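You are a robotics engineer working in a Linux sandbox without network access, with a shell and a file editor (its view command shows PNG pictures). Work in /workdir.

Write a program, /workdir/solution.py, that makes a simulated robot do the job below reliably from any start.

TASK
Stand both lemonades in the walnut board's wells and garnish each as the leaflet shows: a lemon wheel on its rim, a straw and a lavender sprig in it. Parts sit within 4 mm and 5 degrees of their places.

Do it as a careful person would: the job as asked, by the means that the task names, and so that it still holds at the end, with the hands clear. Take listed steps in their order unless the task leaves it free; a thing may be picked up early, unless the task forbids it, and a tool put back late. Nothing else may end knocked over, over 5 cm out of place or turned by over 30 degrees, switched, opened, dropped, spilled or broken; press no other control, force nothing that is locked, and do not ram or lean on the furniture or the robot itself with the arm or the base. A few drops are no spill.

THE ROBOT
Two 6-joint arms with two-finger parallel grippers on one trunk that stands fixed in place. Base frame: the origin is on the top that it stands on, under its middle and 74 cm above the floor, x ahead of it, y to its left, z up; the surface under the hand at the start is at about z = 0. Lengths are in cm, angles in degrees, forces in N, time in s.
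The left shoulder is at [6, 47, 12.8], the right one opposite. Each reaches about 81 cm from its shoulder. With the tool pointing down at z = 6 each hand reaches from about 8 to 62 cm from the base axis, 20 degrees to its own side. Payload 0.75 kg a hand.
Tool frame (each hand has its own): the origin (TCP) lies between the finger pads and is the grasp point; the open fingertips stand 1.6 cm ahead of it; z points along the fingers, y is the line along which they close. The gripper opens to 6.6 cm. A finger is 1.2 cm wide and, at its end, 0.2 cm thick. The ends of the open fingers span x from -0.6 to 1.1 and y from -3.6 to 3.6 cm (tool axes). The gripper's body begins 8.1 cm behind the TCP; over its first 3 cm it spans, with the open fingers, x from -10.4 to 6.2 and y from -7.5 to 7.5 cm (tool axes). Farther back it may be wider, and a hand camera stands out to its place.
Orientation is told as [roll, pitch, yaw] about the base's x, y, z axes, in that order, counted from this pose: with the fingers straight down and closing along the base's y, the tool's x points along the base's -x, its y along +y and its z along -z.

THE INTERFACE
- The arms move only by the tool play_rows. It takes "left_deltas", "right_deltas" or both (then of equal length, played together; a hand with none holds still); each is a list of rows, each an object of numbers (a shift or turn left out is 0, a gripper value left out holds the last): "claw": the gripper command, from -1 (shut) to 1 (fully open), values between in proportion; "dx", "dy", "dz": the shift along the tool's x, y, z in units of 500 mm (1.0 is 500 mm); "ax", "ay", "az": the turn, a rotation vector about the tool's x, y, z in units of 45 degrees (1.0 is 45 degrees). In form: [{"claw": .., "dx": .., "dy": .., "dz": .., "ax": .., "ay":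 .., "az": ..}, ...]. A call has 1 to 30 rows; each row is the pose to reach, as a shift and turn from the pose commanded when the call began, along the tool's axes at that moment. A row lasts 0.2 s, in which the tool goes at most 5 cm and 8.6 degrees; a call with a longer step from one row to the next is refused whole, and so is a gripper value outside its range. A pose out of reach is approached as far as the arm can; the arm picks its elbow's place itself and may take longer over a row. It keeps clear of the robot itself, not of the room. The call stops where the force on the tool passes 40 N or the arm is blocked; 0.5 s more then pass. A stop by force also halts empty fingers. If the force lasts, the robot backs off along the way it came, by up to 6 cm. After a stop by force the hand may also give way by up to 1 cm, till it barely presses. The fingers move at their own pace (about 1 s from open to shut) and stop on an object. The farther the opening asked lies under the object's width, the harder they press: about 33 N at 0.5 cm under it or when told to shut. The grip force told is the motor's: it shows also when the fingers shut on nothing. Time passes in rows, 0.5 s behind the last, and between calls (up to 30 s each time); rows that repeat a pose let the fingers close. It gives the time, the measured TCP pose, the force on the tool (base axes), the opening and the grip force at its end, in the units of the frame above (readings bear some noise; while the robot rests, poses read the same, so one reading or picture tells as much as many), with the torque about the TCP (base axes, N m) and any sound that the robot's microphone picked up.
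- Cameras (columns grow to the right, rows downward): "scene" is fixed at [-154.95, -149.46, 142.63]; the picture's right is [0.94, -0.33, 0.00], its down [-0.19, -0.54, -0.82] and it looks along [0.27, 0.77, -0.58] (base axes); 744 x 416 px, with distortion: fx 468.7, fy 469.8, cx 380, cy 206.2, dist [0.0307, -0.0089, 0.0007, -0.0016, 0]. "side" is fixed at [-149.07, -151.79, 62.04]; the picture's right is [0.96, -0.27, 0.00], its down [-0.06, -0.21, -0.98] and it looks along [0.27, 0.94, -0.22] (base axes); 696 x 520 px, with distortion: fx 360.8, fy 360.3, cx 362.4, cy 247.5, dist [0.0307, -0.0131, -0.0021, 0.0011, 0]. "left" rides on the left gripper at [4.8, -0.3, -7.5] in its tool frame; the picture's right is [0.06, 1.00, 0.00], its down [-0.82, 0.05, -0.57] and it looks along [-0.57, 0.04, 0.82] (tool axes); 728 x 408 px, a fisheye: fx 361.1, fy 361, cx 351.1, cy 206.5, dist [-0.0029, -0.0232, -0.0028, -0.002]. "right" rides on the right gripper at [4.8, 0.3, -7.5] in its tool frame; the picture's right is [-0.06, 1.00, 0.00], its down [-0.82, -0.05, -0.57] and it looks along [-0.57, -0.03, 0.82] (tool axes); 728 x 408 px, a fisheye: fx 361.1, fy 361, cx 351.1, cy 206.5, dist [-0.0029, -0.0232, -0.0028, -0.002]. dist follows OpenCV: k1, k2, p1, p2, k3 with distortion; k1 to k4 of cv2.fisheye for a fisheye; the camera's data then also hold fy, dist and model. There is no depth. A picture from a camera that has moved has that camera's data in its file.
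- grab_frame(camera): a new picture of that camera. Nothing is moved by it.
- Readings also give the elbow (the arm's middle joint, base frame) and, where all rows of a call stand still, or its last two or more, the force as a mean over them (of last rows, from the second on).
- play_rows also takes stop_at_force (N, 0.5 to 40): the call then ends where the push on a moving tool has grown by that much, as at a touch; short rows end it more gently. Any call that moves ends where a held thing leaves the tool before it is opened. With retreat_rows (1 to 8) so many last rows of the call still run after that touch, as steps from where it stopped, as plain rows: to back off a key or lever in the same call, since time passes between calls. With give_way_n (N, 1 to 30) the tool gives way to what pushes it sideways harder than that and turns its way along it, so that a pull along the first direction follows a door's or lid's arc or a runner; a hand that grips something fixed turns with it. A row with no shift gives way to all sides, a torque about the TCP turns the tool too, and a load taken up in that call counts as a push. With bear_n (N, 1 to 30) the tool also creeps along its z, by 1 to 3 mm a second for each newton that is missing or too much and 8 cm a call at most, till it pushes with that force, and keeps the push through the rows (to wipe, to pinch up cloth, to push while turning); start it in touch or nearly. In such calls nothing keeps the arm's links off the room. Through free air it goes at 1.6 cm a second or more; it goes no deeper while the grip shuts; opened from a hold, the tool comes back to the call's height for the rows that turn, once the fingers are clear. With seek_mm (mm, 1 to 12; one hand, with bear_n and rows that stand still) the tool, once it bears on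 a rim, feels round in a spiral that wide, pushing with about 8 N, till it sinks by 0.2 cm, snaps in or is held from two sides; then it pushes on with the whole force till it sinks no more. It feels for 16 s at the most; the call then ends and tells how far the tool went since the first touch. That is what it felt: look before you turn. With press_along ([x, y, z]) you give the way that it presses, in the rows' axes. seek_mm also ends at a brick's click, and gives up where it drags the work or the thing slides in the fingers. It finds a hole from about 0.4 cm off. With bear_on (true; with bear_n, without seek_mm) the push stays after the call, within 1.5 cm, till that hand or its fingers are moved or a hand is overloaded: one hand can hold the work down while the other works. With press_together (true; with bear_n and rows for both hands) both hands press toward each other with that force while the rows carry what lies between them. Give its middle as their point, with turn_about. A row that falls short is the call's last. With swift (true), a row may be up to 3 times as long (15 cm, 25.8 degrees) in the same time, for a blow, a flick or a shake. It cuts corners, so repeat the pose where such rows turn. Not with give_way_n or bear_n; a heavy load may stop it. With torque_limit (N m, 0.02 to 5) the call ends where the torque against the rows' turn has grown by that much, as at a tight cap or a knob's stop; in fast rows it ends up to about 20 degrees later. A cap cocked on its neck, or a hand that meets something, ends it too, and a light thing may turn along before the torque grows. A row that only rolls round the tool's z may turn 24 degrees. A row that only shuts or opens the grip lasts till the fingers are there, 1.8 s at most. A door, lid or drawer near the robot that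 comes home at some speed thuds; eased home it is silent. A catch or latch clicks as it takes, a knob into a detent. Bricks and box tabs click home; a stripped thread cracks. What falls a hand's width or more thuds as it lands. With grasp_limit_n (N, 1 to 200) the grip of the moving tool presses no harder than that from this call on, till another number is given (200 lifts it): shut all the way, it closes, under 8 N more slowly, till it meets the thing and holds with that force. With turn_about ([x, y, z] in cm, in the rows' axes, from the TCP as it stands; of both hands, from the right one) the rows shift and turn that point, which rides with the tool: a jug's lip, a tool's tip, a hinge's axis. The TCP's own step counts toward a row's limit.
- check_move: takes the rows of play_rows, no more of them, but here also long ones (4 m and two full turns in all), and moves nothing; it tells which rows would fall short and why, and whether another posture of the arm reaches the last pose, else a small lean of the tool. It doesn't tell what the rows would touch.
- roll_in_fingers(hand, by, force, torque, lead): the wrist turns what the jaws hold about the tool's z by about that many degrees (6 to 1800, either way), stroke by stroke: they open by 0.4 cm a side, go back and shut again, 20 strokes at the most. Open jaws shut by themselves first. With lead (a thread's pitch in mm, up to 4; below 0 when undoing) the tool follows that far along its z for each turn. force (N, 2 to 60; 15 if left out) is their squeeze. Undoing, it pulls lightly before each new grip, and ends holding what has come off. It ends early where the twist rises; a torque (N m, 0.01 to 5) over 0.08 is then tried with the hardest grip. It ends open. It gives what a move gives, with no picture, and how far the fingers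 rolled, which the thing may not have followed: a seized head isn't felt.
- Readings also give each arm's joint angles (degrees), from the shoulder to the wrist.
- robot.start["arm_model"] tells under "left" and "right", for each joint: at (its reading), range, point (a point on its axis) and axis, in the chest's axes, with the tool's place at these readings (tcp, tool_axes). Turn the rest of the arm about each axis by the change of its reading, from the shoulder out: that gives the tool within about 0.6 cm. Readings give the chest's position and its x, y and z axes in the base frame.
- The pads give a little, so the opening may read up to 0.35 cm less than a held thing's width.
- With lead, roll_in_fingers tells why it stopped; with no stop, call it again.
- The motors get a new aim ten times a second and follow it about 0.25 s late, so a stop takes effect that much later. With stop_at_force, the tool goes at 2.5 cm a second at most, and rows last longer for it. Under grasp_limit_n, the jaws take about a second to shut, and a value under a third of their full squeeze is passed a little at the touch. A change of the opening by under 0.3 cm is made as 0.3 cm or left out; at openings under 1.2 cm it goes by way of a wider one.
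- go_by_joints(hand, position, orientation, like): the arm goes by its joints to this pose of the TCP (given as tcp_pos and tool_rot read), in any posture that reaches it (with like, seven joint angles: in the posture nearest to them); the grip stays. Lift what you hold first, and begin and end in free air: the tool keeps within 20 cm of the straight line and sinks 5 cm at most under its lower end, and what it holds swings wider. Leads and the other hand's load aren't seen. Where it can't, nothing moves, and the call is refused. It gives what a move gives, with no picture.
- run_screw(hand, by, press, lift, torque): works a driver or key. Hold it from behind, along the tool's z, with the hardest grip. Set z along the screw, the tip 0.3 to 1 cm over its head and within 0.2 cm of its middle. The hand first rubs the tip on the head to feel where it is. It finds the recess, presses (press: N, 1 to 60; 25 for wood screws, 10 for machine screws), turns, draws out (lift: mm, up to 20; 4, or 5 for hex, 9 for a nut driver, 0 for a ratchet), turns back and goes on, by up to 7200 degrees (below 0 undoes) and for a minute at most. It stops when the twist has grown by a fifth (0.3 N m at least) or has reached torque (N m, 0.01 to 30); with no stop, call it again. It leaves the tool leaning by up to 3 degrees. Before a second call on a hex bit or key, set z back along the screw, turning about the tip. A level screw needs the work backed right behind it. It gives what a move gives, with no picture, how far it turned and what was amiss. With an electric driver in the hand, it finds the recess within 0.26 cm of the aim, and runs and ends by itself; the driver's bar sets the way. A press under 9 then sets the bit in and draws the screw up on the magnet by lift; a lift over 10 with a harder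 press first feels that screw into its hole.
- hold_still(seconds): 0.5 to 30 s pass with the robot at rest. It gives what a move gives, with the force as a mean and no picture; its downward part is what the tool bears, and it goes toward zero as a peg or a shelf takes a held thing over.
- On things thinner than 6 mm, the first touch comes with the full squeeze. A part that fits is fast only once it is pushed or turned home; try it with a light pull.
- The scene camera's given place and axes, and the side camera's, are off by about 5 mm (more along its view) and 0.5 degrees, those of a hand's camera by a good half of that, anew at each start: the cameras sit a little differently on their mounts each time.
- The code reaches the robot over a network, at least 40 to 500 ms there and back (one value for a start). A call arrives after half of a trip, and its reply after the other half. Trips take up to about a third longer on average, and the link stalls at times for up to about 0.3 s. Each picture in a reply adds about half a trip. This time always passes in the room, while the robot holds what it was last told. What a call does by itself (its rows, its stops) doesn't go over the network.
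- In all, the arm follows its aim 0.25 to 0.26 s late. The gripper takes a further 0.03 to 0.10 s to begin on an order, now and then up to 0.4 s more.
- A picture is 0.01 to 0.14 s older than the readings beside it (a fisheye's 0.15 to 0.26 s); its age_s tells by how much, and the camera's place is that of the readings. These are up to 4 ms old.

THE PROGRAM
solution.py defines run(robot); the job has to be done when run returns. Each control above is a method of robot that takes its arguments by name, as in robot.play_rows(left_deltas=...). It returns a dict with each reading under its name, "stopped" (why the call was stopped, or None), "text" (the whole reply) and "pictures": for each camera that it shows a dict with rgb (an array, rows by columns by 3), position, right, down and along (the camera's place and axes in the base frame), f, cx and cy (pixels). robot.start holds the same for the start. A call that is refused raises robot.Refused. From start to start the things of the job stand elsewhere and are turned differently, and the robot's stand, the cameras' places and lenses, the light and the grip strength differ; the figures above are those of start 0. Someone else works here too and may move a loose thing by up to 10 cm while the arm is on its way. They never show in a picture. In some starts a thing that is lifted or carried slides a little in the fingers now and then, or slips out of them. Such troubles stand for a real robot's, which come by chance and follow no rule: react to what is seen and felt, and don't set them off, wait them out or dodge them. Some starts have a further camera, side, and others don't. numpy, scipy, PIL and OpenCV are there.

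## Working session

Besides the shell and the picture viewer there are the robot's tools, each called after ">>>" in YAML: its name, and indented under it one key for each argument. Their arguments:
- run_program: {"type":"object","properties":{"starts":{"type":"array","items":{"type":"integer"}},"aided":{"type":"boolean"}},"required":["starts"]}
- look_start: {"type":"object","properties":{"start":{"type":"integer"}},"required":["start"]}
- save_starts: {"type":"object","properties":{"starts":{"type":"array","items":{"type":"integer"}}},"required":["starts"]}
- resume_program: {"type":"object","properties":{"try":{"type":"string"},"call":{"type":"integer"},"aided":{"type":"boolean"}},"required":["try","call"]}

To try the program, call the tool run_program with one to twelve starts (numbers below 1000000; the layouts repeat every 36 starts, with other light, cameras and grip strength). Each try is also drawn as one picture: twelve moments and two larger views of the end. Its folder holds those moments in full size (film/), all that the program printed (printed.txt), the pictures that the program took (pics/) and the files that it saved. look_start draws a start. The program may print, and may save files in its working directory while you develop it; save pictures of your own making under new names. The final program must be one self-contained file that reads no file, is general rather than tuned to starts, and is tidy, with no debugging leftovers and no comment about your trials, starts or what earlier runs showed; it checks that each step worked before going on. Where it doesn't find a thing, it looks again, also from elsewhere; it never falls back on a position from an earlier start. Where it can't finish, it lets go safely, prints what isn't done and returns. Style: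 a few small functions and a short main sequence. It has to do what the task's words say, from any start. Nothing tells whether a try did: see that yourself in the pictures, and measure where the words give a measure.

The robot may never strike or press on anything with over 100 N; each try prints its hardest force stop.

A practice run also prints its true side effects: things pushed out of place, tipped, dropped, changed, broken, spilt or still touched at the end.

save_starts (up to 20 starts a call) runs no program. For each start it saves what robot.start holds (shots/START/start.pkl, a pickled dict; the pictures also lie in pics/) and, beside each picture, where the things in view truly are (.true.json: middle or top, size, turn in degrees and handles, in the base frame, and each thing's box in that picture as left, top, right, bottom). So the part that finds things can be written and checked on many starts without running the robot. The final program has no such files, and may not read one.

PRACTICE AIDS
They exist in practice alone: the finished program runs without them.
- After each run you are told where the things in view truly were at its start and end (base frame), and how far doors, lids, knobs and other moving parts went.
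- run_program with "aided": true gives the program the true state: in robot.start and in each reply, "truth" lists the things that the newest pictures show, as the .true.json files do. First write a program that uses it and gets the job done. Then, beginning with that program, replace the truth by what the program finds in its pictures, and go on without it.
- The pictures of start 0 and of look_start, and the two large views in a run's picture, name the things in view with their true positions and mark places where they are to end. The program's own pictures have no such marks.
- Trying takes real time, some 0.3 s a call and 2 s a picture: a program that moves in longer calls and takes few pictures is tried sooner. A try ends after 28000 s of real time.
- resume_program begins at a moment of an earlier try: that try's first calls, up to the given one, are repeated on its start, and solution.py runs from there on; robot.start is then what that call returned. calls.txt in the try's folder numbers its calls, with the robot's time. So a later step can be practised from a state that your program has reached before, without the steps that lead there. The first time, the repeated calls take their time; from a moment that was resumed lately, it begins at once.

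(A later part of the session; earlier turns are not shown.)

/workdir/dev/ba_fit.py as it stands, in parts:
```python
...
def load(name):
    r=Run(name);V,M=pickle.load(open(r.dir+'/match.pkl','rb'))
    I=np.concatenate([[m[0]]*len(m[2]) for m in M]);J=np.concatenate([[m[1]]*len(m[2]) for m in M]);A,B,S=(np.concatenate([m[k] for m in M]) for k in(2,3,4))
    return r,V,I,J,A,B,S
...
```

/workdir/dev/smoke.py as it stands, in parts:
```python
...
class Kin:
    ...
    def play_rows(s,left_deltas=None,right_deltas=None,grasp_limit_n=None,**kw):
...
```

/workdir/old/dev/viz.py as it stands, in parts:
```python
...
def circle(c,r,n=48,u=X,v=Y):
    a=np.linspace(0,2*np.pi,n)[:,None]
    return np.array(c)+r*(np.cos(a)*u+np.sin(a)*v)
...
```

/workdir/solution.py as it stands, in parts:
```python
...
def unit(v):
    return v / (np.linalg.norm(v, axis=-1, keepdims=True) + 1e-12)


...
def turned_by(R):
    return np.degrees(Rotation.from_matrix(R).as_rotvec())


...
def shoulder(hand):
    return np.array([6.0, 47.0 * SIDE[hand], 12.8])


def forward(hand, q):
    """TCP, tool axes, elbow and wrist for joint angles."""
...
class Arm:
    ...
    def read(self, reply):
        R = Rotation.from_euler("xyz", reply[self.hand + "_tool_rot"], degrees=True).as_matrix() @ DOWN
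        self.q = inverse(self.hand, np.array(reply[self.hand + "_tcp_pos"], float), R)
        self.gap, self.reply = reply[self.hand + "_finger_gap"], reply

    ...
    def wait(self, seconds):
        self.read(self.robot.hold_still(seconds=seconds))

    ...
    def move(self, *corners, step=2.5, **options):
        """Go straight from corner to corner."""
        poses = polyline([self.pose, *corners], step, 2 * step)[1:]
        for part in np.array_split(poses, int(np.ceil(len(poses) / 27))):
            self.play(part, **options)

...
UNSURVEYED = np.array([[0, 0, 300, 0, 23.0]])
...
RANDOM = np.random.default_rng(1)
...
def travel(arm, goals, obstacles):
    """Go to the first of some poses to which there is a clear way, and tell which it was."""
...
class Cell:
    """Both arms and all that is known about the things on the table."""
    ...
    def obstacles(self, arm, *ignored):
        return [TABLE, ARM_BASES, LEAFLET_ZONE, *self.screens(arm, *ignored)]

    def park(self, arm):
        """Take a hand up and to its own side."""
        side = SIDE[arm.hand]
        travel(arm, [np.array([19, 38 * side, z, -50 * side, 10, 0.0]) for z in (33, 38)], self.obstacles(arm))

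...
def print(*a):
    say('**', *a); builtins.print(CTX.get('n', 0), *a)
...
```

View /workdir/start0/pics/000_scene.png

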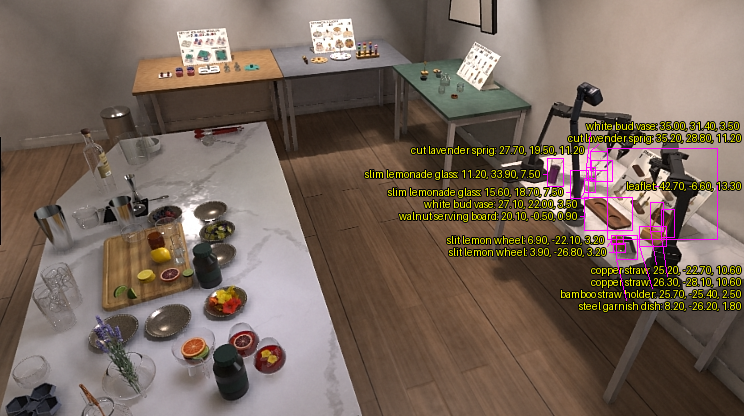

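```bash
cd /workdir; ls runs/016_start0 | head -20; grep -v "^ *[0-9]* *[0-9]* p[0-9]* *settle [123] " runs/016_start0/out.txt | cut -c1-230 | head -70; sed -n 1,5p runs/016_start0/calls.txt | cut -c1-400; tail -30 runs/016_start0/calls.txt | cut -c1-300
```

```text
calls.txt
film
film.png
out.txt
pics
printed.txt
rec.pkl
snaps.txt
solution.py
 697  1420 p2     grip 6.6 left [ 10.53   5.39  17.39 -51.49  18.76 -18.85] F [-1.2, -1.0, 0.3] gap 6.59
 703  1433 p4     sight #0 Sprig at [27.34 18.91 11.66] tilt 23.85 | err [ 0.15 -0.24  0.46] true tilt 24 | q 60:70/47:57 sd 0.15 2.84
 706  1440 p5     sight #1 Sprig at [27.48 19.15 11.25] tilt 23.76 | err [0.29 0.   0.05] true tilt 24 | q 19:26/64:70/47:59 sd 0.11 2.83
 709  1444 p6     sight #2 Sprig at [27.34 19.52 10.91] tilt 23.63 | err [ 0.15  0.37 -0.29] true tilt 24 | q 16:26/15:22/63:70/55:62 sd 0.11 2.82
 712  1448 p7     sight #3 Sprig at [27.32 19.54 10.85] tilt 23.66 | err [ 0.13  0.39 -0.35] true tilt 24 | q 21:29/20:26/17:21/59:70/52:62 sd 0.11 2.77
 715  1456 p7     grip 0 left [ 27.94  15.6   21.29 -65.16  25.63   8.69] F [1.2, -1.1, 0.4] gap 0.99
 722  1473 p7      settle 5 [ 0.03 -0.02 -0.06] [0.05 0.23 0.09] F [0.0, -1.0, 1.1]
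 730  1484 p10    compare #4 Sprig at [16.91 -4.88 30.1 ] tilt 0.63 | err [ 0.18 -0.22 -0.1 ] true tilt 0 | q 39:44/47:58/20:28 77:151/52:120/0:0 54:117/55:96/0:0 56:79/39:65/0:0 77:96/29:71/0:0 sd 0.12 0.32
 738  1496 p10     settle 6 [ 0.07 -0.25 -0.28] [ 0.13 -0.12 -0.09] F [0.5, -2.2, 0.3]
 738  1496 p10  azimuths [-169.53 -154.88  -79.3   -23.19   12.01] 615
 836  1664 p34  SCAN: true lean when taken for upright [-0.06 -0.1 ] sd [0.05 0.06]
 902  1751 p47  SCAN: true lean when taken for upright [ 0.05 -0.31] sd [0.05 0.04]
 906  1757 p47     settle 4 [ 0.04 -0.01 -0.04] [-0.06  0.09  0.44] F [0.7, -2.9, 1.8]
 908  1758 p48  {'name': 'cut lavender sprig', 'centre': [18.8, -5.8, 14.1], 'size': [1.2, 1.2, 23.0], 'yaw': -93.0, 'tilt': 0, 'foot_top_z': [2.6, 25.6], 'at': array([18.63, -6.06, 14.1 ])}
 928  1788 p48     settle 20 [ 0.06 -0.11  0.22] [-0.46 -0.01  0.25] F [0.2, 1.5, 0.0]
 930  1789 p49  {'name': 'cut lavender sprig', 'centre': [18.7, -6.1, 14.0], 'size': [1.2, 1.2, 23.0], 'yaw': -93.0, 'tilt': 1, 'foot_top_z': [2.5, 25.6], 'at': array([18.53, -6.37, 14.  ])}
 931  1791 p49    grip 6.6 left [ 18.46  -5.72  24.98 -64.36  49.09  -0.21] F [-0.6, -1.0, 1.0] gap 6.59
 933  1793 p50  {'name': 'cut lavender sprig', 'centre': [18.7, -4.6, 13.4], 'size': [1.2, 1.2, 23.0], 'yaw': -93.0, 'tilt': 8, 'foot_top_z': [1.9, 24.9], 'at': array([18.53, -4.87, 13.4 ])}
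 936  1798 p51  {'name': 'cut lavender sprig', 'centre': [18.7, -4.6, 13.4], 'size': [1.2, 1.2, 23.0], 'yaw': -93.0, 'tilt': 8, 'foot_top_z': [1.9, 24.9], 'at': array([18.53, -4.87, 13.4 ])}
 939  1809 p51    grip 6.6 left [ 15.98  -0.33  30.25 -63.68  49.39  -0.4 ] F [0.0, -0.9, -0.4] gap 6.59
 945  1821 p53    sight #8 Sprig at [35.18 28.9  10.96] tilt 23.59 | err [ 0.11  0.34 -0.24] true tilt 24 | q 52:67/63:70 sd 0.14 2.85
 948  1825 p54    sight #9 Sprig at [35.33 29.03 10.79] tilt 23.42 | err [ 0.26  0.47 -0.41] true tilt 24 | q 23:26/55:67/64:70 sd 0.09 2.79
 952  1830 p55    sight #10 Sprig at [35.33 29.03 10.76] tilt 23.42 | err [ 0.26  0.47 -0.44] true tilt 24 | q 21:27/20:26/53:67/64:70 sd 0.09 2.77
 955  1834 p56    sight #11 Sprig at [35.36 28.99 10.75] tilt 23.38 | err [ 0.29  0.43 -0.45] true tilt 24 | q 20:28/18:27/20:26/53:67/63:70 sd 0.08 2.73
 957  1841 p56    grip 0 left [ 35.46  25.11  21.03 -57.84  35.14  18.05] F [1.2, -0.9, 0.5] gap 0.98
 964  1858 p56     settle 5 [ 0.04 -0.01 -0.07] [ 0.01 -0.01  0.09] F [0.5, 0.4, 0.5]
 972  1872 p59    compare #12 Sprig at [17.38  3.09 30.34] tilt 1.19 | err [ 0.16 -0.14  0.04] true tilt 1 | q 42:57/36:54/22:27 79:141/56:114/0:0 71:113/62:111/0:0 18:65/33:79/0:0 65:96/72:96/0:0 sd 0.15 0.26
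 976  1879 p59     settle 4 [-0.03  0.04 -0.  ] [ 0.25  0.16 -0.01] F [-0.3, 0.2, 0.4]
 982  1888 p59     settle 6 [-0.02 -0.18 -0.24] [ 0.28  0.11 -0.19] F [0.8, -2.5, 1.2]
 982  1888 p59  azimuths [-153.78 -132.94  -76.5   -35.01   -5.81] 650
1078  2032 p83  SCAN: true lean when taken for upright [ 1.03 -0.7 ] sd [0.05 0.07]
1086  2049 p83     settle 7 [ 0.04  0.03 -0.02] [0.23 0.04 0.08] F [-0.1, 0.6, -0.3]
1147  2127 p96  SCAN: true lean when taken for upright [ 0.48 -0.15] sd [0.06 0.06]
1153  2136 p96     settle 6 [ 0.04 -0.   -0.14] [0.16 0.02 0.09] F [-0.7, -0.3, 0.1]
1155  2137 p97  {'name': 'cut lavender sprig', 'centre': [19.7, 5.1, 13.8], 'size': [1.2, 1.2, 23.0], 'yaw': -99.0, 'tilt': 0, 'foot_top_z': [2.3, 25.3], 'at': array([19.51,  4.84, 13.8 ])}
1158  2140 p98  {'name': 'cut lavender sprig', 'centre': [19.7, 5.1, 13.8], 'size': [1.2, 1.2, 23.0], 'yaw': -99.0, 'tilt': 0, 'foot_top_z': [2.2, 25.3], 'at': array([19.51,  4.84, 13.8 ])}
1159  2143 p98    grip 6.6 left [ 19.17   5.3   24.56 -34.29  57.7    0.88] F [-0.1, -0.3, -0.7] gap 6.55
1161  2144 p99  {'name': 'cut lavender sprig', 'centre': [19.7, 5.1, 13.6], 'size': [1.2, 1.2, 23.0], 'yaw': -99.0, 'tilt': 0, 'foot_top_z': [2.1, 25.1], 'at': array([19.51,  4.84, 13.6 ])}
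1164  2149 p100 {'name': 'cut lavender sprig', 'centre': [19.7, 5.1, 13.6], 'size': [1.2, 1.2, 23.0], 'yaw': -99.0, 'tilt': 0, 'foot_top_z': [2.1, 25.1], 'at': array([19.51,  4.84, 13.6 ])}
1164  2149 p100 real 802 s cpu 21
1 2.0 s play_rows
2 5.0 s play_rows
3 6.9 s play_rows
4 10.1 s play_rows
5 12.7 s play_rows
1135 2113.2 s play_rows
1136 2114.6 s play_rows
1137 2115.9 s hold_still
1138 2116.1 s grab_frame
1139 2117.9 s play_rows
1140 2119.4 s play_rows
1141 2121.0 s play_rows
1142 2122.2 s hold_still
1143 2122.5 s grab_frame
1144 2124.2 s play_rows
1145 2125.6 s play_rows
1146 2126.8 s hold_still
1147 2127.1 s grab_frame
1148 2128.9 s play_rows
1149 2130.2 s play_rows
1150 2131.8 s play_rows
1151 2133.2 s play_rows
1152 2134.5 s play_rows
1153 2136.1 s play_rows
1154 2137.3 s hold_still
1155 2137.6 s grab_frame
1156 2139.1 s play_rows
1157 2140.4 s hold_still
1158 2140.6 s grab_frame
1159 2143.0 s play_rows
1160 2144.2 s hold_still
1161 2144.5 s grab_frame
1162 2147.8 s play_rows
1163 2149.1 s hold_still
1164 2149.3 s grab_frame
```

```bash
cd /workdir; cat dev/lib.py; cat dev/ba_match.py dev/ba_fit.py; cat /tmp/g.py | head -40
```

```text
import glob,pickle,sys,time,os,json
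for f in sorted(glob.glob('/workdir/src/[a-z]_*.py')): exec(compile(open(f).read(),f,'exec'))
np.set_printoptions(precision=2,suppress=True,linewidth=200)
class Fake:
    def __init__(s,start): s.start=start
KEY={'walnut': 'board', 'slim': 'glass', 'slit': 'wheel', 'copper': 'straw', 'cut': 'sprig', 'white': 'vase', 'bamboo': 'holder', 'steel': 'dish'}
exec(open('/workdir/dev/rec.py').read())
def arms_of(r):
    n=int(r.dir.split('start')[-1])%36;start=pickle.load(open(f'/workdir/shots/{n}/start.pkl','rb'));arms={h:Arm(Fake(start),h) for h in SIDE}
    for h,a in arms.items(): a.calibration,a.mount,a.given_mount=r.ready['cal'][h]
    return arms
if __name__=='__main__':
    r=Run(sys.argv[1]);arms=arms_of(r);gaps={d['k']:d['gap'] for c in r.rec for d in c['views']}
    sift=cv2.SIFT_create(900,contrastThreshold=.02,enable_precise_upscale=True);V=[]
    for k in range(len(r.pics)):
        p=r.picture(k);v=arms[p['hand']].view_of(p,gaps.get(k,6.6))
        mask=cv2.erode(v.free,np.ones((7,7)));kp,de=sift.detectAndCompute(cv2.cvtColor(p['rgb'],cv2.COLOR_RGB2GRAY),mask)
        px=np.array([x.pt for x in kp]);d=v.rays(px)@v.R;ok=d[:,2]>np.cos(np.radians(56));de=np.sqrt(de/de.sum(1,keepdims=True))
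        V.append(dict(k=k,hand=p['hand'],q=v.q,p=v.p,R=v.R,d=d[ok],de=de[ok],size=np.array([x.size for x in kp])[ok],gap=v.gap,call=p['call']))
    M=[]
    for i,a in enumerate(V):
        for j,b in enumerate(V[:i]):
            t=a['p']-b['p']
            if dot(a['R'][:,2],b['R'][:,2])<.5 or np.linalg.norm(t)<1.5: continue
            S=a['de']@b['de'].T;m=S.argmax(1);top=np.sort(S,1)[:,-2:];ok=(S.argmax(0)[m]==np.arange(len(m)))&(1-top[:,1]<.55*(1-top[:,0]))
            da,db=a['d'][ok]@a['R'].T,b['d'][m[ok]]@b['R'].T;t=unit(t)
            e=np.degrees(dot(np.cross(da,db),t)/np.hypot(np.linalg.norm(np.cross(t,da),axis=1),np.linalg.norm(np.cross(t,db),axis=1)));g=np.abs(e)<1.2
            if g.sum()>=12: M.append((i,j,a['d'][ok][g],b['d'][m[ok]][g],np.maximum(a['size'][ok][g],b['size'][m[ok]][g])))
    for v in V: del v['de'],v['d'],v['size']
    pickle.dump((V,M),open(r.dir+'/match.pkl','wb'));print(len(V),len(M),sum(len(m[2]) for m in M))
exec(open('/workdir/dev/ba_match.py').read().split("if __name__")[0])
import scipy.sparse as sp_
def epi(P,R,I,J,A,B):
    da=np.einsum('nij,nj->ni',R[I],A);db=np.einsum('nij,nj->ni',R[J],B);t=P[I]-P[J];s=np.hypot(np.linalg.norm(np.cross(t,da),axis=1),np.linalg.norm(np.cross(t,db),axis=1))[:,None]
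    n=np.cross(da,db);e=dot(n,t)/s[:,0]
    Jp=np.degrees(n/s);Ja=np.cross(da,np.cross(db,t))/s;Jb=np.cross(db,np.cross(t,da))/s
    return np.degrees(e),np.c_[Jp,Ja,-Jp,Jb]
def load(name):
    r=Run(name);V,M=pickle.load(open(r.dir+'/match.pkl','rb'))
    I=np.concatenate([[m[0]]*len(m[2]) for m in M]);J=np.concatenate([[m[1]]*len(m[2]) for m in M]);A,B,S=(np.concatenate([m[k] for m in M]) for k in(2,3,4))
    return r,V,I,J,A,B,S
def free_fit(V,I,J,A,B,S):
    P0,R0=np.array([v['p'] for v in V]),np.array([v['R'] for v in V]);P,R=P0.copy(),R0.copy();n=len(V)
    cols=np.c_[6*I[:,None]+np.arange(6),6*J[:,None]+np.arange(6)];prior=np.tile(spread(.2,.5),n)**-2
    for c in(.5,.3,.2,.12,.08,.06,.05,.05,.05,.05,.05,.05):
        e,Jc=epi(P,R,I,J,A,B);sd=np.hypot(.03,.008*S);w=1/(1+(e/np.maximum(c,1.5*sd))**2)**2/sd**2/8
        Jm=sp_.csr_matrix((Jc.ravel(),(np.repeat(np.arange(len(e)),12),cols.ravel())),(len(e),6*n));H=(Jm.T@sp_.diags(w)@Jm).toarray()+np.diag(prior)
        x=np.c_[P-P0,turned_by(R@np.swapaxes(R0,1,2))];d=-np.linalg.solve(H,Jm.T@(w*e)+prior*x.ravel()).reshape(n,6);P=P+d[:,:3];R=turn(d[:,3:])@R
    print('median |e|',np.median(np.abs(e)),'under .1:',np.mean(np.abs(e)<.1))
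    C=np.linalg.inv(H);return P,R,np.c_[P-P0,turned_by(R@np.swapaxes(R0,1,2))],np.sqrt(np.diag(C)).reshape(n,6),H-np.diag(prior)
if __name__=='__main__':
    r,V,I,J,A,B,S=load(sys.argv[1]);P,R,x,sd,H=free_fit(V,I,J,A,B,S);pickle.dump((P,R,x,sd,H),open(r.dir+'/free.pkl','wb'))
    for h in SIDE:
        m=np.array([v['hand']==h for v in V])&(sd[:,3:].max(1)<.1);print(h,m.sum(),'mean',x[m].mean(0),'std',x[m].std(0),'sd',np.median(sd[m],0))
    for k in(148,149,150,151,152,153,154,155,156,157,158,159,165,166,167,170,173): print(k,V[k]['hand'][0],x[k],sd[k],'up at',np.degrees((turn(x[k,3:]).T@Z)[:2]))
_s=lambda f:open(f).read().rsplit("\nif __name__",1)[0];exec(_s("/workdir/dev/ba_match.py"))
r=Run('016_start0');arms=arms_of(r);a=arms['left'];S=[]
def track(f,ref,u,h=14,w=16):
    if not(h+w<u[1]<408-h): return np.array([np.nan]*2)
    f=np.pad(f,((0,w+2),(0,0)),'edge')
    m=cv2.matchTemplate(f[u[1]-h-w:u[1]+h+w+1,u[0]-h-w:u[0]+h+w+1],ref[u[1]-h:u[1]+h+1,u[0]-h:u[0]+h+1],cv2.TM_CCOEFF_NORMED);i,j=np.unravel_index(m[1:-1,1:-1].argmax(),(2*w-1,2*w-1));i+=1;j+=1
    sub=lambda a,b,c:.5*(a-c)/(a+c-2*b);return np.array([j-w+sub(*m[i,j-1:j+2]),i-w+sub(*m[i-1:i+2,j])])
for c in [c for c in r.rec if c['tag']=='round']:
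    k0=c['views'][-1]['k'];held=thing(c['held']);ref=None
    for k in [k0,k0-11]+list(range(k0+1,k0+14))+list(range(k0+14,k0+29,3)):
        v=a.view_of(r.picture(k),1.0);s=held.carried(*v.tool);g=np.log(cv2.cvtColor(v.picture['rgb'],cv2.COLOR_RGB2GRAY).astype(np.float32)+8)
        f=np.log(v.picture['rgb'].astype(np.float32)+8);f=np.clip(f[...,2]-f[...,1],0.1,1)
        if ref is None: ref=f;gref=g
        out=[track(f,ref,v.pixels(s.place(z*Z)[None])[0].round().astype(int)) for z in(18.4,20,22)]
        t=[t for t in r.pics[k]['truth'] if 'sprig' in t['name'] and t['centre'][2]>12][-1]
        print(k,*[o.round(1) for o in out],'hand lean',np.degrees(s.R[:2,2]).round(1),t['tilt'],'foot %.2f'%s.place(0*Z)[2],t['foot_top_z'][0])
        if k-k0 in(0,2,8,12,20): S.append(draw(v,[(s.place(np.outer([17.7,21.6,23],Z)),(0,0,255))],2,(290,0,130,290)))
cv2.imwrite('/tmp/s.png',np.vstack([np.hstack(S[:5]),np.hstack(S[5:])]))
```

```bash
cd /workdir; for r in 003_start28 004_start0 006_start6 007_start15 008_start3 009_start3 010_start3 011_start3 012_start3 013_start3 014_start3; do echo "$r: $(ls runs/$r | tr '\n' ' ') calls $(wc -l < runs/$r/calls.txt)"; done; ls old/dev; grep -h "settle" runs/015_start0/out.txt | awk '{print $5}' | sort -n | uniq -c
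```

```text
003_start28: pics  calls 
004_start0: calls.txt film film.png fits.pkl log.pkl pics printed.txt solution.py  calls 35
006_start6: calls.txt film film.png fr.txt pics printed.txt solution.py  calls 32
007_start15: calls.txt film film.png out.txt pics pics.pkl printed.txt solution.py  calls 296
008_start3: cal.txt calls.txt film film.png out.txt pics printed.txt rec.pkl solution.py  calls 1
009_start3: cal.txt calls.txt film film.png out.txt pics printed.txt rec.pkl solution.py  calls 210
010_start3: calls.txt film film.png out.txt pics printed.txt rec.pkl solution.py  calls 471
011_start3: calls.txt film film.png out.txt pics printed.txt rec.pkl solution.py  calls 6
012_start3: calls.txt film film.png out.txt pics printed.txt rec.pkl solution.py  calls 397
013_start3: calls.txt film film.png out.txt pics printed.txt rec.pkl solution.py  calls 674
014_start3: calls.txt film film.png out.txt pics printed.txt rec.pkl solution.py  calls 245
base.py
colours.py
crop.py
crop2.py
errmodel.py
ex1.py
ex2.py
ex3.py
ex4.py
ex5.py
fingerfit.py
t_cal.py
t_fk.py
truefit.py
viz.py
     24 1
     22 2
     12 3
      7 4
      7 5
     33 6
      6 7
      2 8
      1 9
      1 18bash: runs/003_start28/calls.txt: No such file or directory
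```

```bash
cd /workdir; mkdir -p old/src_1430; cp src/*.py old/src_1430/; cat > dev/ex_fric.py <<'EOF'

import pickle, time
def run(robot):
    t0=time.time()
    cell = Cell(robot); arm = cell.arms['left']; log=[]
    for a in cell.arms.values():
        back = 6 * unit((shoulder(a.hand) - a.pose[:3])[:2]); a.move(np.r_[a.pose[:2] + back, 30.5, a.pose[3:]]); cell.park(a)
    def cmd(c0, seq, tag):
        p,R=forward('left',np.array([c0,*seq]))[:2]
        rows = np.c_[(p[1:] - p[0]) @ R[0] / 50, turned_by(R[0].T @ R[1:]) / 45]
        r=robot.play_rows(left_deltas=[dict(zip(("dx", "dy", "dz", "ax", "ay", "az"), row)) for row in rows.tolist()]); arm.read(r)
        log.append((tag,np.array(seq),arm.q.copy(),r['left_ft_force'],r['left_wrist_torque'],r['time_s'],r['left_joint angles'])); return seq[-1]
    for pose in ([18.5,-5.7,30,-64,49,0],):
        travel(arm,[np.array(pose,float)],cell.obstacles(arm)+[UNSURVEYED]); c=base=arm.q.copy()
        sg=np.array([.5,1,-1,.4,.4,-.4])
        for v in np.r_[np.arange(0,1.5,.1),np.arange(1.5,-1.5,-.1),np.arange(-1.5,0.01,.1)]:
            c=cmd(c,[base+v*sg],'stair')
        for k in range(3):
            arm.wait(3); log.append(('wait',np.array([c]),arm.q.copy(),arm.reply['left_ft_force'],arm.reply['left_wrist_torque'],arm.reply['time_s'],0))
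        for n in (1,3):
          for s in (1,-1):
            for v in np.arange(.1,1.21,.1):
                c=cmd(c,[base+s*v*sg]*n+[base],'pulse%d'%n)
        for v in RANDOM.uniform(-.5,.5,14):
            c=cmd(c,[base+(v+a*(-1)**i)*sg for i,a in enumerate(np.linspace(.9,0,14))],'dither')
    pickle.dump(log,open('log.pkl','wb')); print('t',t0,time.time())
EOF
cat src/[a-y]_*.py dev/ex_fric.py > solution.py
```

```text
(no output)
```

>>> run_program:
  starts: [0,3,6,12]
  aided: true

```text
start 0: the program ran to its end; ended at 200 s after 131 calls; force stops 0; side effects: none; picture: runs/017_start0/film.png
truly, at the start (base frame, cm): walnut serving board middle [20.1, -0.5, 0.9], turned -94.0 degrees; slim lemonade glass middle [15.6, 18.7, 7.5], turned -124.0 degrees; slit lemon wheel middle [6.9, -22.1, 3.2], turned -32.0 degrees; copper straw middle [25.2, -22.7, 10.6], turned -79.0 degrees; cut lavender sprig middle [27.7, 19.5, 11.2], turned -91.0 degrees; slim lemonade glass middle [11.2, 33.9, 7.5], turned -74.0 degrees; slit lemon wheel middle [3.9, -26.8, 3.2], turned -32.0 degrees; copper straw middle [26.3, -28.1, 10.6], turned -79.0 degrees; cut lavender sprig middle [35.2, 28.8, 11.2], turned -111.0 degrees; leaflet middle [42.7, -6.6, 13.3], turned -89.0 degrees; white bud vase middle [27.1, 22.0, 3.5], turned -90.0 degrees; bamboo straw holder middle [25.7, -25.4, 2.5], turned -79.0 degrees; white bud vase middle [35.0, 31.4, 3.5], turned -109.0 degrees; steel garnish dish middle [8.2, -26.2, 1.8], turned -122.0 degrees
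truly, at the end (base frame, cm): walnut serving board middle [20.1, -0.5, 0.9], turned -94.0 degrees; slim lemonade glass middle [15.6, 18.7, 7.5], turned -124.0 degrees; slit lemon wheel middle [6.9, -22.1, 3.2], turned -32.0 degrees; copper straw middle [25.2, -22.7, 10.6], turned -79.0 degrees; cut lavender sprig middle [27.7, 19.5, 11.2], turned -91.0 degrees; slim lemonade glass middle [11.2, 33.9, 7.5], turned -74.0 degrees; slit lemon wheel middle [3.9, -26.8, 3.2], turned -32.0 degrees; copper straw middle [26.3, -28.1, 10.6], turned -79.0 degrees; cut lavender sprig middle [35.2, 28.8, 11.2], turned -111.0 degrees; leaflet middle [42.7, -6.6, 13.3], turned -89.0 degrees; bamboo straw holder middle [25.7, -25.4, 2.5], turned -79.0 degrees; steel garnish dish middle [8.2, -26.2, 1.8], turned -122.0 degrees; white bud vase middle [27.1, 22.0, 3.5], turned -90.0 degrees
t 1798727492.799757 1798727613.5242004

start 3: the program ran to its end; ended at 198 s after 131 calls; force stops 0; side effects: none; picture: runs/017_start3/film.png
truly, at the start (base frame, cm): walnut serving board middle [18.0, 4.5, 0.9], turned -93.0 degrees; slim lemonade glass middle [5.2, 10.1, 7.5], turned -68.0 degrees; slit lemon wheel middle [20.1, -21.1, 3.2], turned 9.0 degrees; copper straw middle [33.7, -22.4, 10.6], turned -70.0 degrees; cut lavender sprig middle [29.3, 18.6, 11.2], turned -89.0 degrees; slim lemonade glass middle [7.5, 26.5, 7.5], turned -72.0 degrees; slit lemon wheel middle [21.0, -26.6, 3.2], turned 9.0 degrees; copper straw middle [35.6, -27.7, 10.6], turned -70.0 degrees; cut lavender sprig middle [15.7, 32.7, 11.2], turned -91.0 degrees; leaflet middle [48.0, 12.8, 13.3], turned -103.0 degrees; white bud vase middle [28.6, 21.1, 3.5], turned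 -88.0 degrees; steel garnish dish middle [23.8, -23.3, 1.8], turned -81.0 degrees; bamboo straw holder middle [34.6, -25.0, 2.5], turned -70.0 degrees; white bud vase middle [14.6, 35.0, 3.5], turned -89.0 degrees
truly, at the end (base frame, cm): walnut serving board middle [18.0, 4.5, 0.9], turned -93.0 degrees; slim lemonade glass middle [5.2, 10.1, 7.5], turned -68.0 degrees; slit lemon wheel middle [20.1, -21.1, 3.2], turned 9.0 degrees; copper straw middle [33.7, -22.4, 10.6], turned -70.0 degrees; cut lavender sprig middle [29.3, 18.6, 11.2], turned -89.0 degrees; slim lemonade glass middle [7.5, 26.5, 7.5], turned -72.0 degrees; slit lemon wheel middle [21.0, -26.6, 3.2], turned 9.0 degrees; copper straw middle [35.6, -27.7, 10.6], turned -70.0 degrees; cut lavender sprig middle [15.7, 32.7, 11.2], turned -91.0 degrees; steel garnish dish middle [23.8, -23.3, 1.8], turned -81.0 degrees; bamboo straw holder middle [34.6, -25.0, 2.5], turned -70.0 degrees; white bud vase middle [28.6, 21.1, 3.5], turned -88.0 degrees; leaflet middle [48.0, 12.8, 13.3], turned -103.0 degrees
t 1798727493.2013698 1798727614.910548

start 6: the program ran to its end; ended at 181 s after 131 calls; force stops 0; side effects: none; picture: runs/017_start6/film.png
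truly, at the start (base frame, cm): walnut serving board middle [16.3, 2.4, 0.9], turned -90.0 degrees; slim lemonade glass middle [3.4, 11.2, 7.5], turned -55.0 degrees; slit lemon wheel middle [12.5, -24.4, 3.2], turned -8.0 degrees; copper straw middle [27.6, -19.4, 10.6], turned -103.0 degrees; cut lavender sprig middle [17.7, 23.6, 11.2], turned -75.0 degrees; slim lemonade glass middle [3.3, 24.2, 7.5], turned -105.0 degrees; slit lemon wheel middle [11.7, -30.0, 3.2], turned -8.0 degrees; copper straw middle [26.3, -24.8, 10.6], turned -103.0 degrees; cut lavender sprig middle [28.3, 19.7, 11.2], turned -74.0 degrees; bamboo straw holder middle [26.9, -22.1, 2.5], turned -103.0 degrees; white bud vase middle [26.6, 21.6, 3.5], turned -72.0 degrees; leaflet middle [48.7, -5.2, 13.3], turned -78.0 degrees; steel garnish dish middle [15.4, -27.7, 1.8], turned -98.0 degrees; white bud vase middle [16.4, 25.9, 3.5], turned -74.0 degrees
truly, at the end (base frame, cm): walnut serving board middle [16.3, 2.4, 0.9], turned -90.0 degrees; slim lemonade glass middle [3.4, 11.2, 7.5], turned -55.0 degrees; slit lemon wheel middle [12.5, -24.4, 3.2], turned -8.0 degrees; copper straw middle [27.6, -19.4, 10.6], turned -103.0 degrees; cut lavender sprig middle [17.7, 23.6, 11.2], turned -75.0 degrees; slim lemonade glass middle [3.3, 24.2, 7.5], turned -105.0 degrees; slit lemon wheel middle [11.7, -30.0, 3.2], turned -8.0 degrees; copper straw middle [26.3, -24.8, 10.6], turned -103.0 degrees; cut lavender sprig middle [28.3, 19.7, 11.2], turned -74.0 degrees; bamboo straw holder middle [26.9, -22.1, 2.5], turned -103.0 degrees; steel garnish dish middle [15.4, -27.7, 1.8], turned -98.0 degrees; leaflet middle [48.7, -5.2, 13.3], turned -78.0 degrees; white bud vase middle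 [26.6, 21.6, 3.5], turned -72.0 degrees; white bud vase middle [16.4, 25.9, 3.5], turned -74.0 degrees
t 1798727493.6717176 1798727604.3563526

start 12: the program ran to its end; ended at 196 s after 131 calls; force stops 0; side effects: none; picture: runs/017_start12/film.png
truly, at the start (base frame, cm): walnut serving board middle [17.1, 1.6, 0.9], turned -90.0 degrees; slim lemonade glass middle [7.5, 19.5, 7.5], turned -81.0 degrees; slit lemon wheel middle [10.0, -20.3, 3.2], turned 12.0 degrees; copper straw middle [25.5, -18.9, 10.6], turned -81.0 degrees; cut lavender sprig middle [27.4, 18.3, 11.2], turned -85.0 degrees; slim lemonade glass middle [17.9, 20.7, 7.5], turned -66.0 degrees; slit lemon wheel middle [11.2, -25.8, 3.2], turned 12.0 degrees; copper straw middle [26.3, -24.4, 10.6], turned -81.0 degrees; cut lavender sprig middle [25.8, 30.3, 11.2], turned -110.0 degrees; leaflet middle [46.9, 0.6, 13.3], turned -104.0 degrees; white bud vase middle [26.5, 20.7, 3.5], turned -84.0 degrees; bamboo straw holder middle [25.9, -21.6, 2.5], turned -81.0 degrees; white bud vase middle [25.6, 32.9, 3.5], turned -108.0 degrees; steel garnish dish middle [13.9, -22.4, 1.8], turned -78.0 degrees
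truly, at the end (base frame, cm): walnut serving board middle [17.1, 1.6, 0.9], turned -90.0 degrees; slim lemonade glass middle [7.5, 19.5, 7.5], turned -81.0 degrees; slit lemon wheel middle [10.0, -20.3, 3.2], turned 12.0 degrees; copper straw middle [25.5, -18.9, 10.6], turned -81.0 degrees; cut lavender sprig middle [27.4, 18.3, 11.2], turned -85.0 degrees; slim lemonade glass middle [17.9, 20.7, 7.5], turned -66.0 degrees; slit lemon wheel middle [11.2, -25.8, 3.2], turned 12.0 degrees; copper straw middle [26.3, -24.4, 10.6], turned -81.0 degrees; cut lavender sprig middle [25.8, 30.3, 11.2], turned -110.0 degrees; bamboo straw holder middle [25.9, -21.6, 2.5], turned -81.0 degrees; steel garnish dish middle [13.9, -22.4, 1.8], turned -78.0 degrees; leaflet middle [46.9, 0.6, 13.3], turned -104.0 degrees; white bud vase middle [26.5, 20.7, 3.5], turned -84.0 degrees
t 1798727493.4334304 1798727610.9905543
```

```bash
cd /workdir; cat > /tmp/f.py <<'EOF'
import pickle,numpy as np,cv2
np.set_printoptions(precision=2,suppress=True,linewidth=200)
rows=[]
for s in (0,3,6):
    L=pickle.load(open(f'/workdir/runs/017_start{s}/log.pkl','rb'))
    base=L[0][1][-1]
    C=np.array([l[1][-1] for l in L])-base;Q=np.array([l[2] for l in L])-base;PK=np.array([l[1][0] for l in L])-base
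    ims=[]
    for j in range(6):
        im=np.full((150,800,3),255,np.uint8);sc=[.5,1,1,.4,.4,.4][j]
        for A,col in((PK,(200,200,200)),(C,(0,160,0)),(Q,(0,0,255))):
            pts=np.c_[np.arange(len(L))*6+10,75-A[:,j]/sc*45].astype(int);cv2.polylines(im,[pts],False,col,1,cv2.LINE_AA)
            if A is Q:
                for p in pts: cv2.circle(im,tuple(p.tolist()),1,col,-1)
        ims.append(im)
    rows.append(np.vstack(ims))
    if s==0:
        for l,c,q in list(zip(L,C,Q))[8:30]+list(zip(L,C,Q))[-14:]: print(l[0],c,q,c-q,l[3])
cv2.imwrite('/tmp/s.png',np.hstack(rows[:2]))
EOF
python3 /tmp/f.py
```

```text
stair [ 0.4   0.8  -0.8   0.32  0.32 -0.32] [ 0.3   0.03 -0.04  0.09 -0.02  0.14] [ 0.1   0.77 -0.76  0.23  0.34 -0.46] [0.5, 1.5, 0.9]
stair [ 0.45  0.9  -0.9   0.36  0.36 -0.36] [ 0.26  0.16 -0.03  0.48  0.15 -0.59] [ 0.19  0.74 -0.87 -0.12  0.21  0.23] [-0.2, 4.3, -2.8]
stair [ 0.5  1.  -1.   0.4  0.4 -0.4] [ 0.3   0.4  -0.17  0.34  0.2  -0.44] [ 0.2   0.6  -0.83  0.06  0.2   0.04] [-0.5, 4.2, -1.4]
stair [ 0.55  1.1  -1.1   0.44  0.44 -0.44] [ 0.48  0.53 -0.46  0.31  0.37 -0.4 ] [ 0.07  0.57 -0.64  0.13  0.07 -0.04] [-0.5, 4.1, -1.8]
stair [ 0.6   1.2  -1.2   0.48  0.48 -0.48] [ 0.5   0.6  -0.57  0.43  0.38 -0.48] [ 0.1   0.6  -0.63  0.05  0.1  -0.  ] [0.0, 3.7, -0.7]
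stair [ 0.65  1.3  -1.3   0.52  0.52 -0.52] [ 0.7   0.71 -0.54  0.33  0.27 -0.25] [-0.05  0.59 -0.76  0.19  0.25 -0.27] [0.2, 3.0, -1.9]
stair [ 0.7   1.4  -1.4   0.56  0.56 -0.56] [ 0.74  0.74 -0.6   0.21  0.34 -0.09] [-0.04  0.66 -0.8   0.35  0.22 -0.47] [-0.5, 4.0, -1.7]
stair [ 0.75  1.5  -1.5   0.6   0.6  -0.6 ] [ 0.78  0.84 -0.79  0.59  0.41 -0.67] [-0.03  0.66 -0.71  0.01  0.19  0.07] [-0.9, 2.8, -0.3]
stair [ 0.7   1.4  -1.4   0.56  0.56 -0.56] [ 0.74  0.84 -0.78  0.76  0.36 -0.81] [-0.04  0.56 -0.62 -0.2   0.2   0.25] [-0.7, 3.7, -2.3]
stair [ 0.65  1.3  -1.3   0.52  0.52 -0.52] [ 0.73  0.82 -0.76  0.86  0.32 -0.95] [-0.08  0.48 -0.54 -0.34  0.2   0.43] [0.5, 3.5, -2.2]
stair [ 0.6   1.2  -1.2   0.48  0.48 -0.48] [ 0.52  0.88 -0.89  1.13  0.42 -1.29] [ 0.08  0.32 -0.31 -0.65  0.06  0.81] [-1.0, 2.6, -0.9]
stair [ 0.55  1.1  -1.1   0.44  0.44 -0.44] [ 0.56  0.85 -0.85  0.17  0.39 -0.35] [-0.01  0.25 -0.25  0.27  0.05 -0.09] [0.6, 0.1, -0.6]
stair [ 0.5  1.  -1.   0.4  0.4 -0.4] [ 0.55  0.89 -0.94  0.25  0.52 -0.42] [-0.05  0.11 -0.06  0.15 -0.12  0.02] [-0.2, 1.6, -0.1]
stair [ 0.45  0.9  -0.9   0.36  0.36 -0.36] [ 0.55  0.89 -0.94  0.25  0.52 -0.42] [-0.1   0.01  0.04  0.11 -0.16  0.06] [-0.3, -1.2, 0.4]
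stair [ 0.4   0.8  -0.8   0.32  0.32 -0.32] [ 0.54  0.85 -0.86  0.34  0.45 -0.54] [-0.14 -0.05  0.06 -0.02 -0.13  0.22] [0.0, -1.4, 0.8]
stair [ 0.35  0.7  -0.7   0.28  0.28 -0.28] [ 0.49  0.88 -0.91  0.46  0.43 -0.52] [-0.14 -0.18  0.21 -0.18 -0.15  0.24] [0.3, -2.2, 1.9]
stair [ 0.3   0.6  -0.6   0.24  0.24 -0.24] [ 0.49  0.86 -0.86  0.45  0.4  -0.51] [-0.19 -0.26  0.26 -0.21 -0.16  0.27] [0.2, -1.7, 1.6]
stair [ 0.25  0.5  -0.5   0.2   0.2  -0.2 ] [ 0.28  0.83 -0.75  0.59  0.16 -0.66] [-0.03 -0.33  0.25 -0.39  0.04  0.46] [0.4, -2.2, 1.6]
stair [ 0.2   0.4  -0.4   0.16  0.16 -0.16] [ 0.24  0.79 -0.5   0.08 -0.01  0.1 ] [-0.04 -0.39  0.1   0.08  0.17 -0.26] [1.2, -3.3, 1.4]
stair [ 0.15  0.3  -0.3   0.12  0.12 -0.12] [ 0.26  0.82 -0.39 -0.04  0.    0.23] [-0.11 -0.52  0.09  0.16  0.12 -0.35] [0.0, -3.7, 2.2]
stair [ 0.1   0.2  -0.2   0.08  0.08 -0.08] [ 0.25  0.8  -0.34 -0.05 -0.02  0.24] [-0.15 -0.6   0.14  0.13  0.1  -0.32] [0.9, -3.9, 1.5]
stair [ 0.05  0.1  -0.1   0.04  0.04 -0.04] [ 0.28  0.78 -0.15 -0.04  0.01  0.22] [-0.23 -0.68  0.05  0.08  0.03 -0.26] [0.5, -3.9, 1.2]
dither [ 0.15  0.3  -0.3   0.12  0.12 -0.12] [ 0.23  0.07  0.23 -0.03 -0.09  0.31] [-0.08  0.23 -0.53  0.15  0.21 -0.43] [-0.2, -0.7, 0.2]
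dither [ 0.  0. -0.  0.  0. -0.] [ 0.18 -0.01  0.59 -0.11 -0.24  0.19] [-0.18  0.01 -0.59  0.11  0.24 -0.19] [-0.7, 1.3, -1.7]
dither [ 0.2   0.4  -0.4   0.16  0.16 -0.16] [ 0.44  0.29 -0.17 -0.28  0.3   0.24] [-0.24  0.11 -0.23  0.44 -0.14 -0.4 ] [-0.2, 1.3, -0.9]
dither [ 0.02  0.04 -0.04  0.01  0.01 -0.01] [ 0.19  0.21  0.24 -0.33 -0.03  0.33] [-0.18 -0.18 -0.27  0.35  0.05 -0.34] [0.4, -0.3, 0.5]
dither [-0.19 -0.39  0.39 -0.15 -0.15  0.15] [-0.1   0.08  0.64 -0.29 -0.33  0.37] [-0.1  -0.47 -0.25  0.14  0.17 -0.21] [0.6, -0.2, -0.8]
dither [ 0.05  0.1  -0.1   0.04  0.04 -0.04] [ 0.21  0.05  0.55 -0.29 -0.31  0.4 ] [-0.16  0.06 -0.65  0.33  0.35 -0.44] [-0.9, -0.2, 0.4]
dither [ 0.1   0.21 -0.21  0.08  0.08 -0.08] [ 0.29  0.05  0.25 -0.36 -0.31  0.37] [-0.19  0.15 -0.45  0.44  0.39 -0.46] [0.1, -2.4, 1.7]
dither [-0.01 -0.01  0.01 -0.   -0.    0.  ] [ 0.19  0.06  0.32 -0.27 -0.19  0.33] [-0.2  -0.07 -0.3   0.26  0.19 -0.32] [0.4, -0.2, -0.2]
dither [-0.23 -0.47  0.47 -0.19 -0.19  0.19] [-0.04  0.03  0.66 -0.35 -0.17  0.3 ] [-0.2  -0.49 -0.19  0.16 -0.02 -0.12] [0.2, -2.4, -0.2]
dither [ 0.05  0.11 -0.11  0.04  0.04 -0.04] [ 0.16  0.02  0.38  0.01 -0.32  0.12] [-0.1   0.09 -0.49  0.03  0.36 -0.16] [0.1, 1.2, -1.2]
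dither [-0.24 -0.47  0.47 -0.19 -0.19  0.19] [-0.02 -0.08  0.69 -0.46 -0.05  0.65] [-0.22 -0.39 -0.22  0.28 -0.14 -0.46] [0.0, 0.6, -1.0]
dither [-0.09 -0.18  0.18 -0.07 -0.07  0.07] [ 0.16 -0.13  0.78 -0.57 -0.27  0.71] [-0.25 -0.05 -0.6   0.5   0.2  -0.64] [-0.3, -0.7, -0.3]
dither [-0.09 -0.19  0.19 -0.08 -0.08  0.08] [ 0.13 -0.18  0.69 -0.37 -0.3   0.39] [-0.22 -0.   -0.5   0.29  0.22 -0.31] [-0.2, -0.8, 0.2]
dither [-0.22 -0.45  0.45 -0.18 -0.18  0.18] [-0.05 -0.22  0.95 -0.37 -0.43  0.52] [-0.17 -0.23 -0.5   0.19  0.25 -0.34] [1.0, -0.2, -0.6]
```

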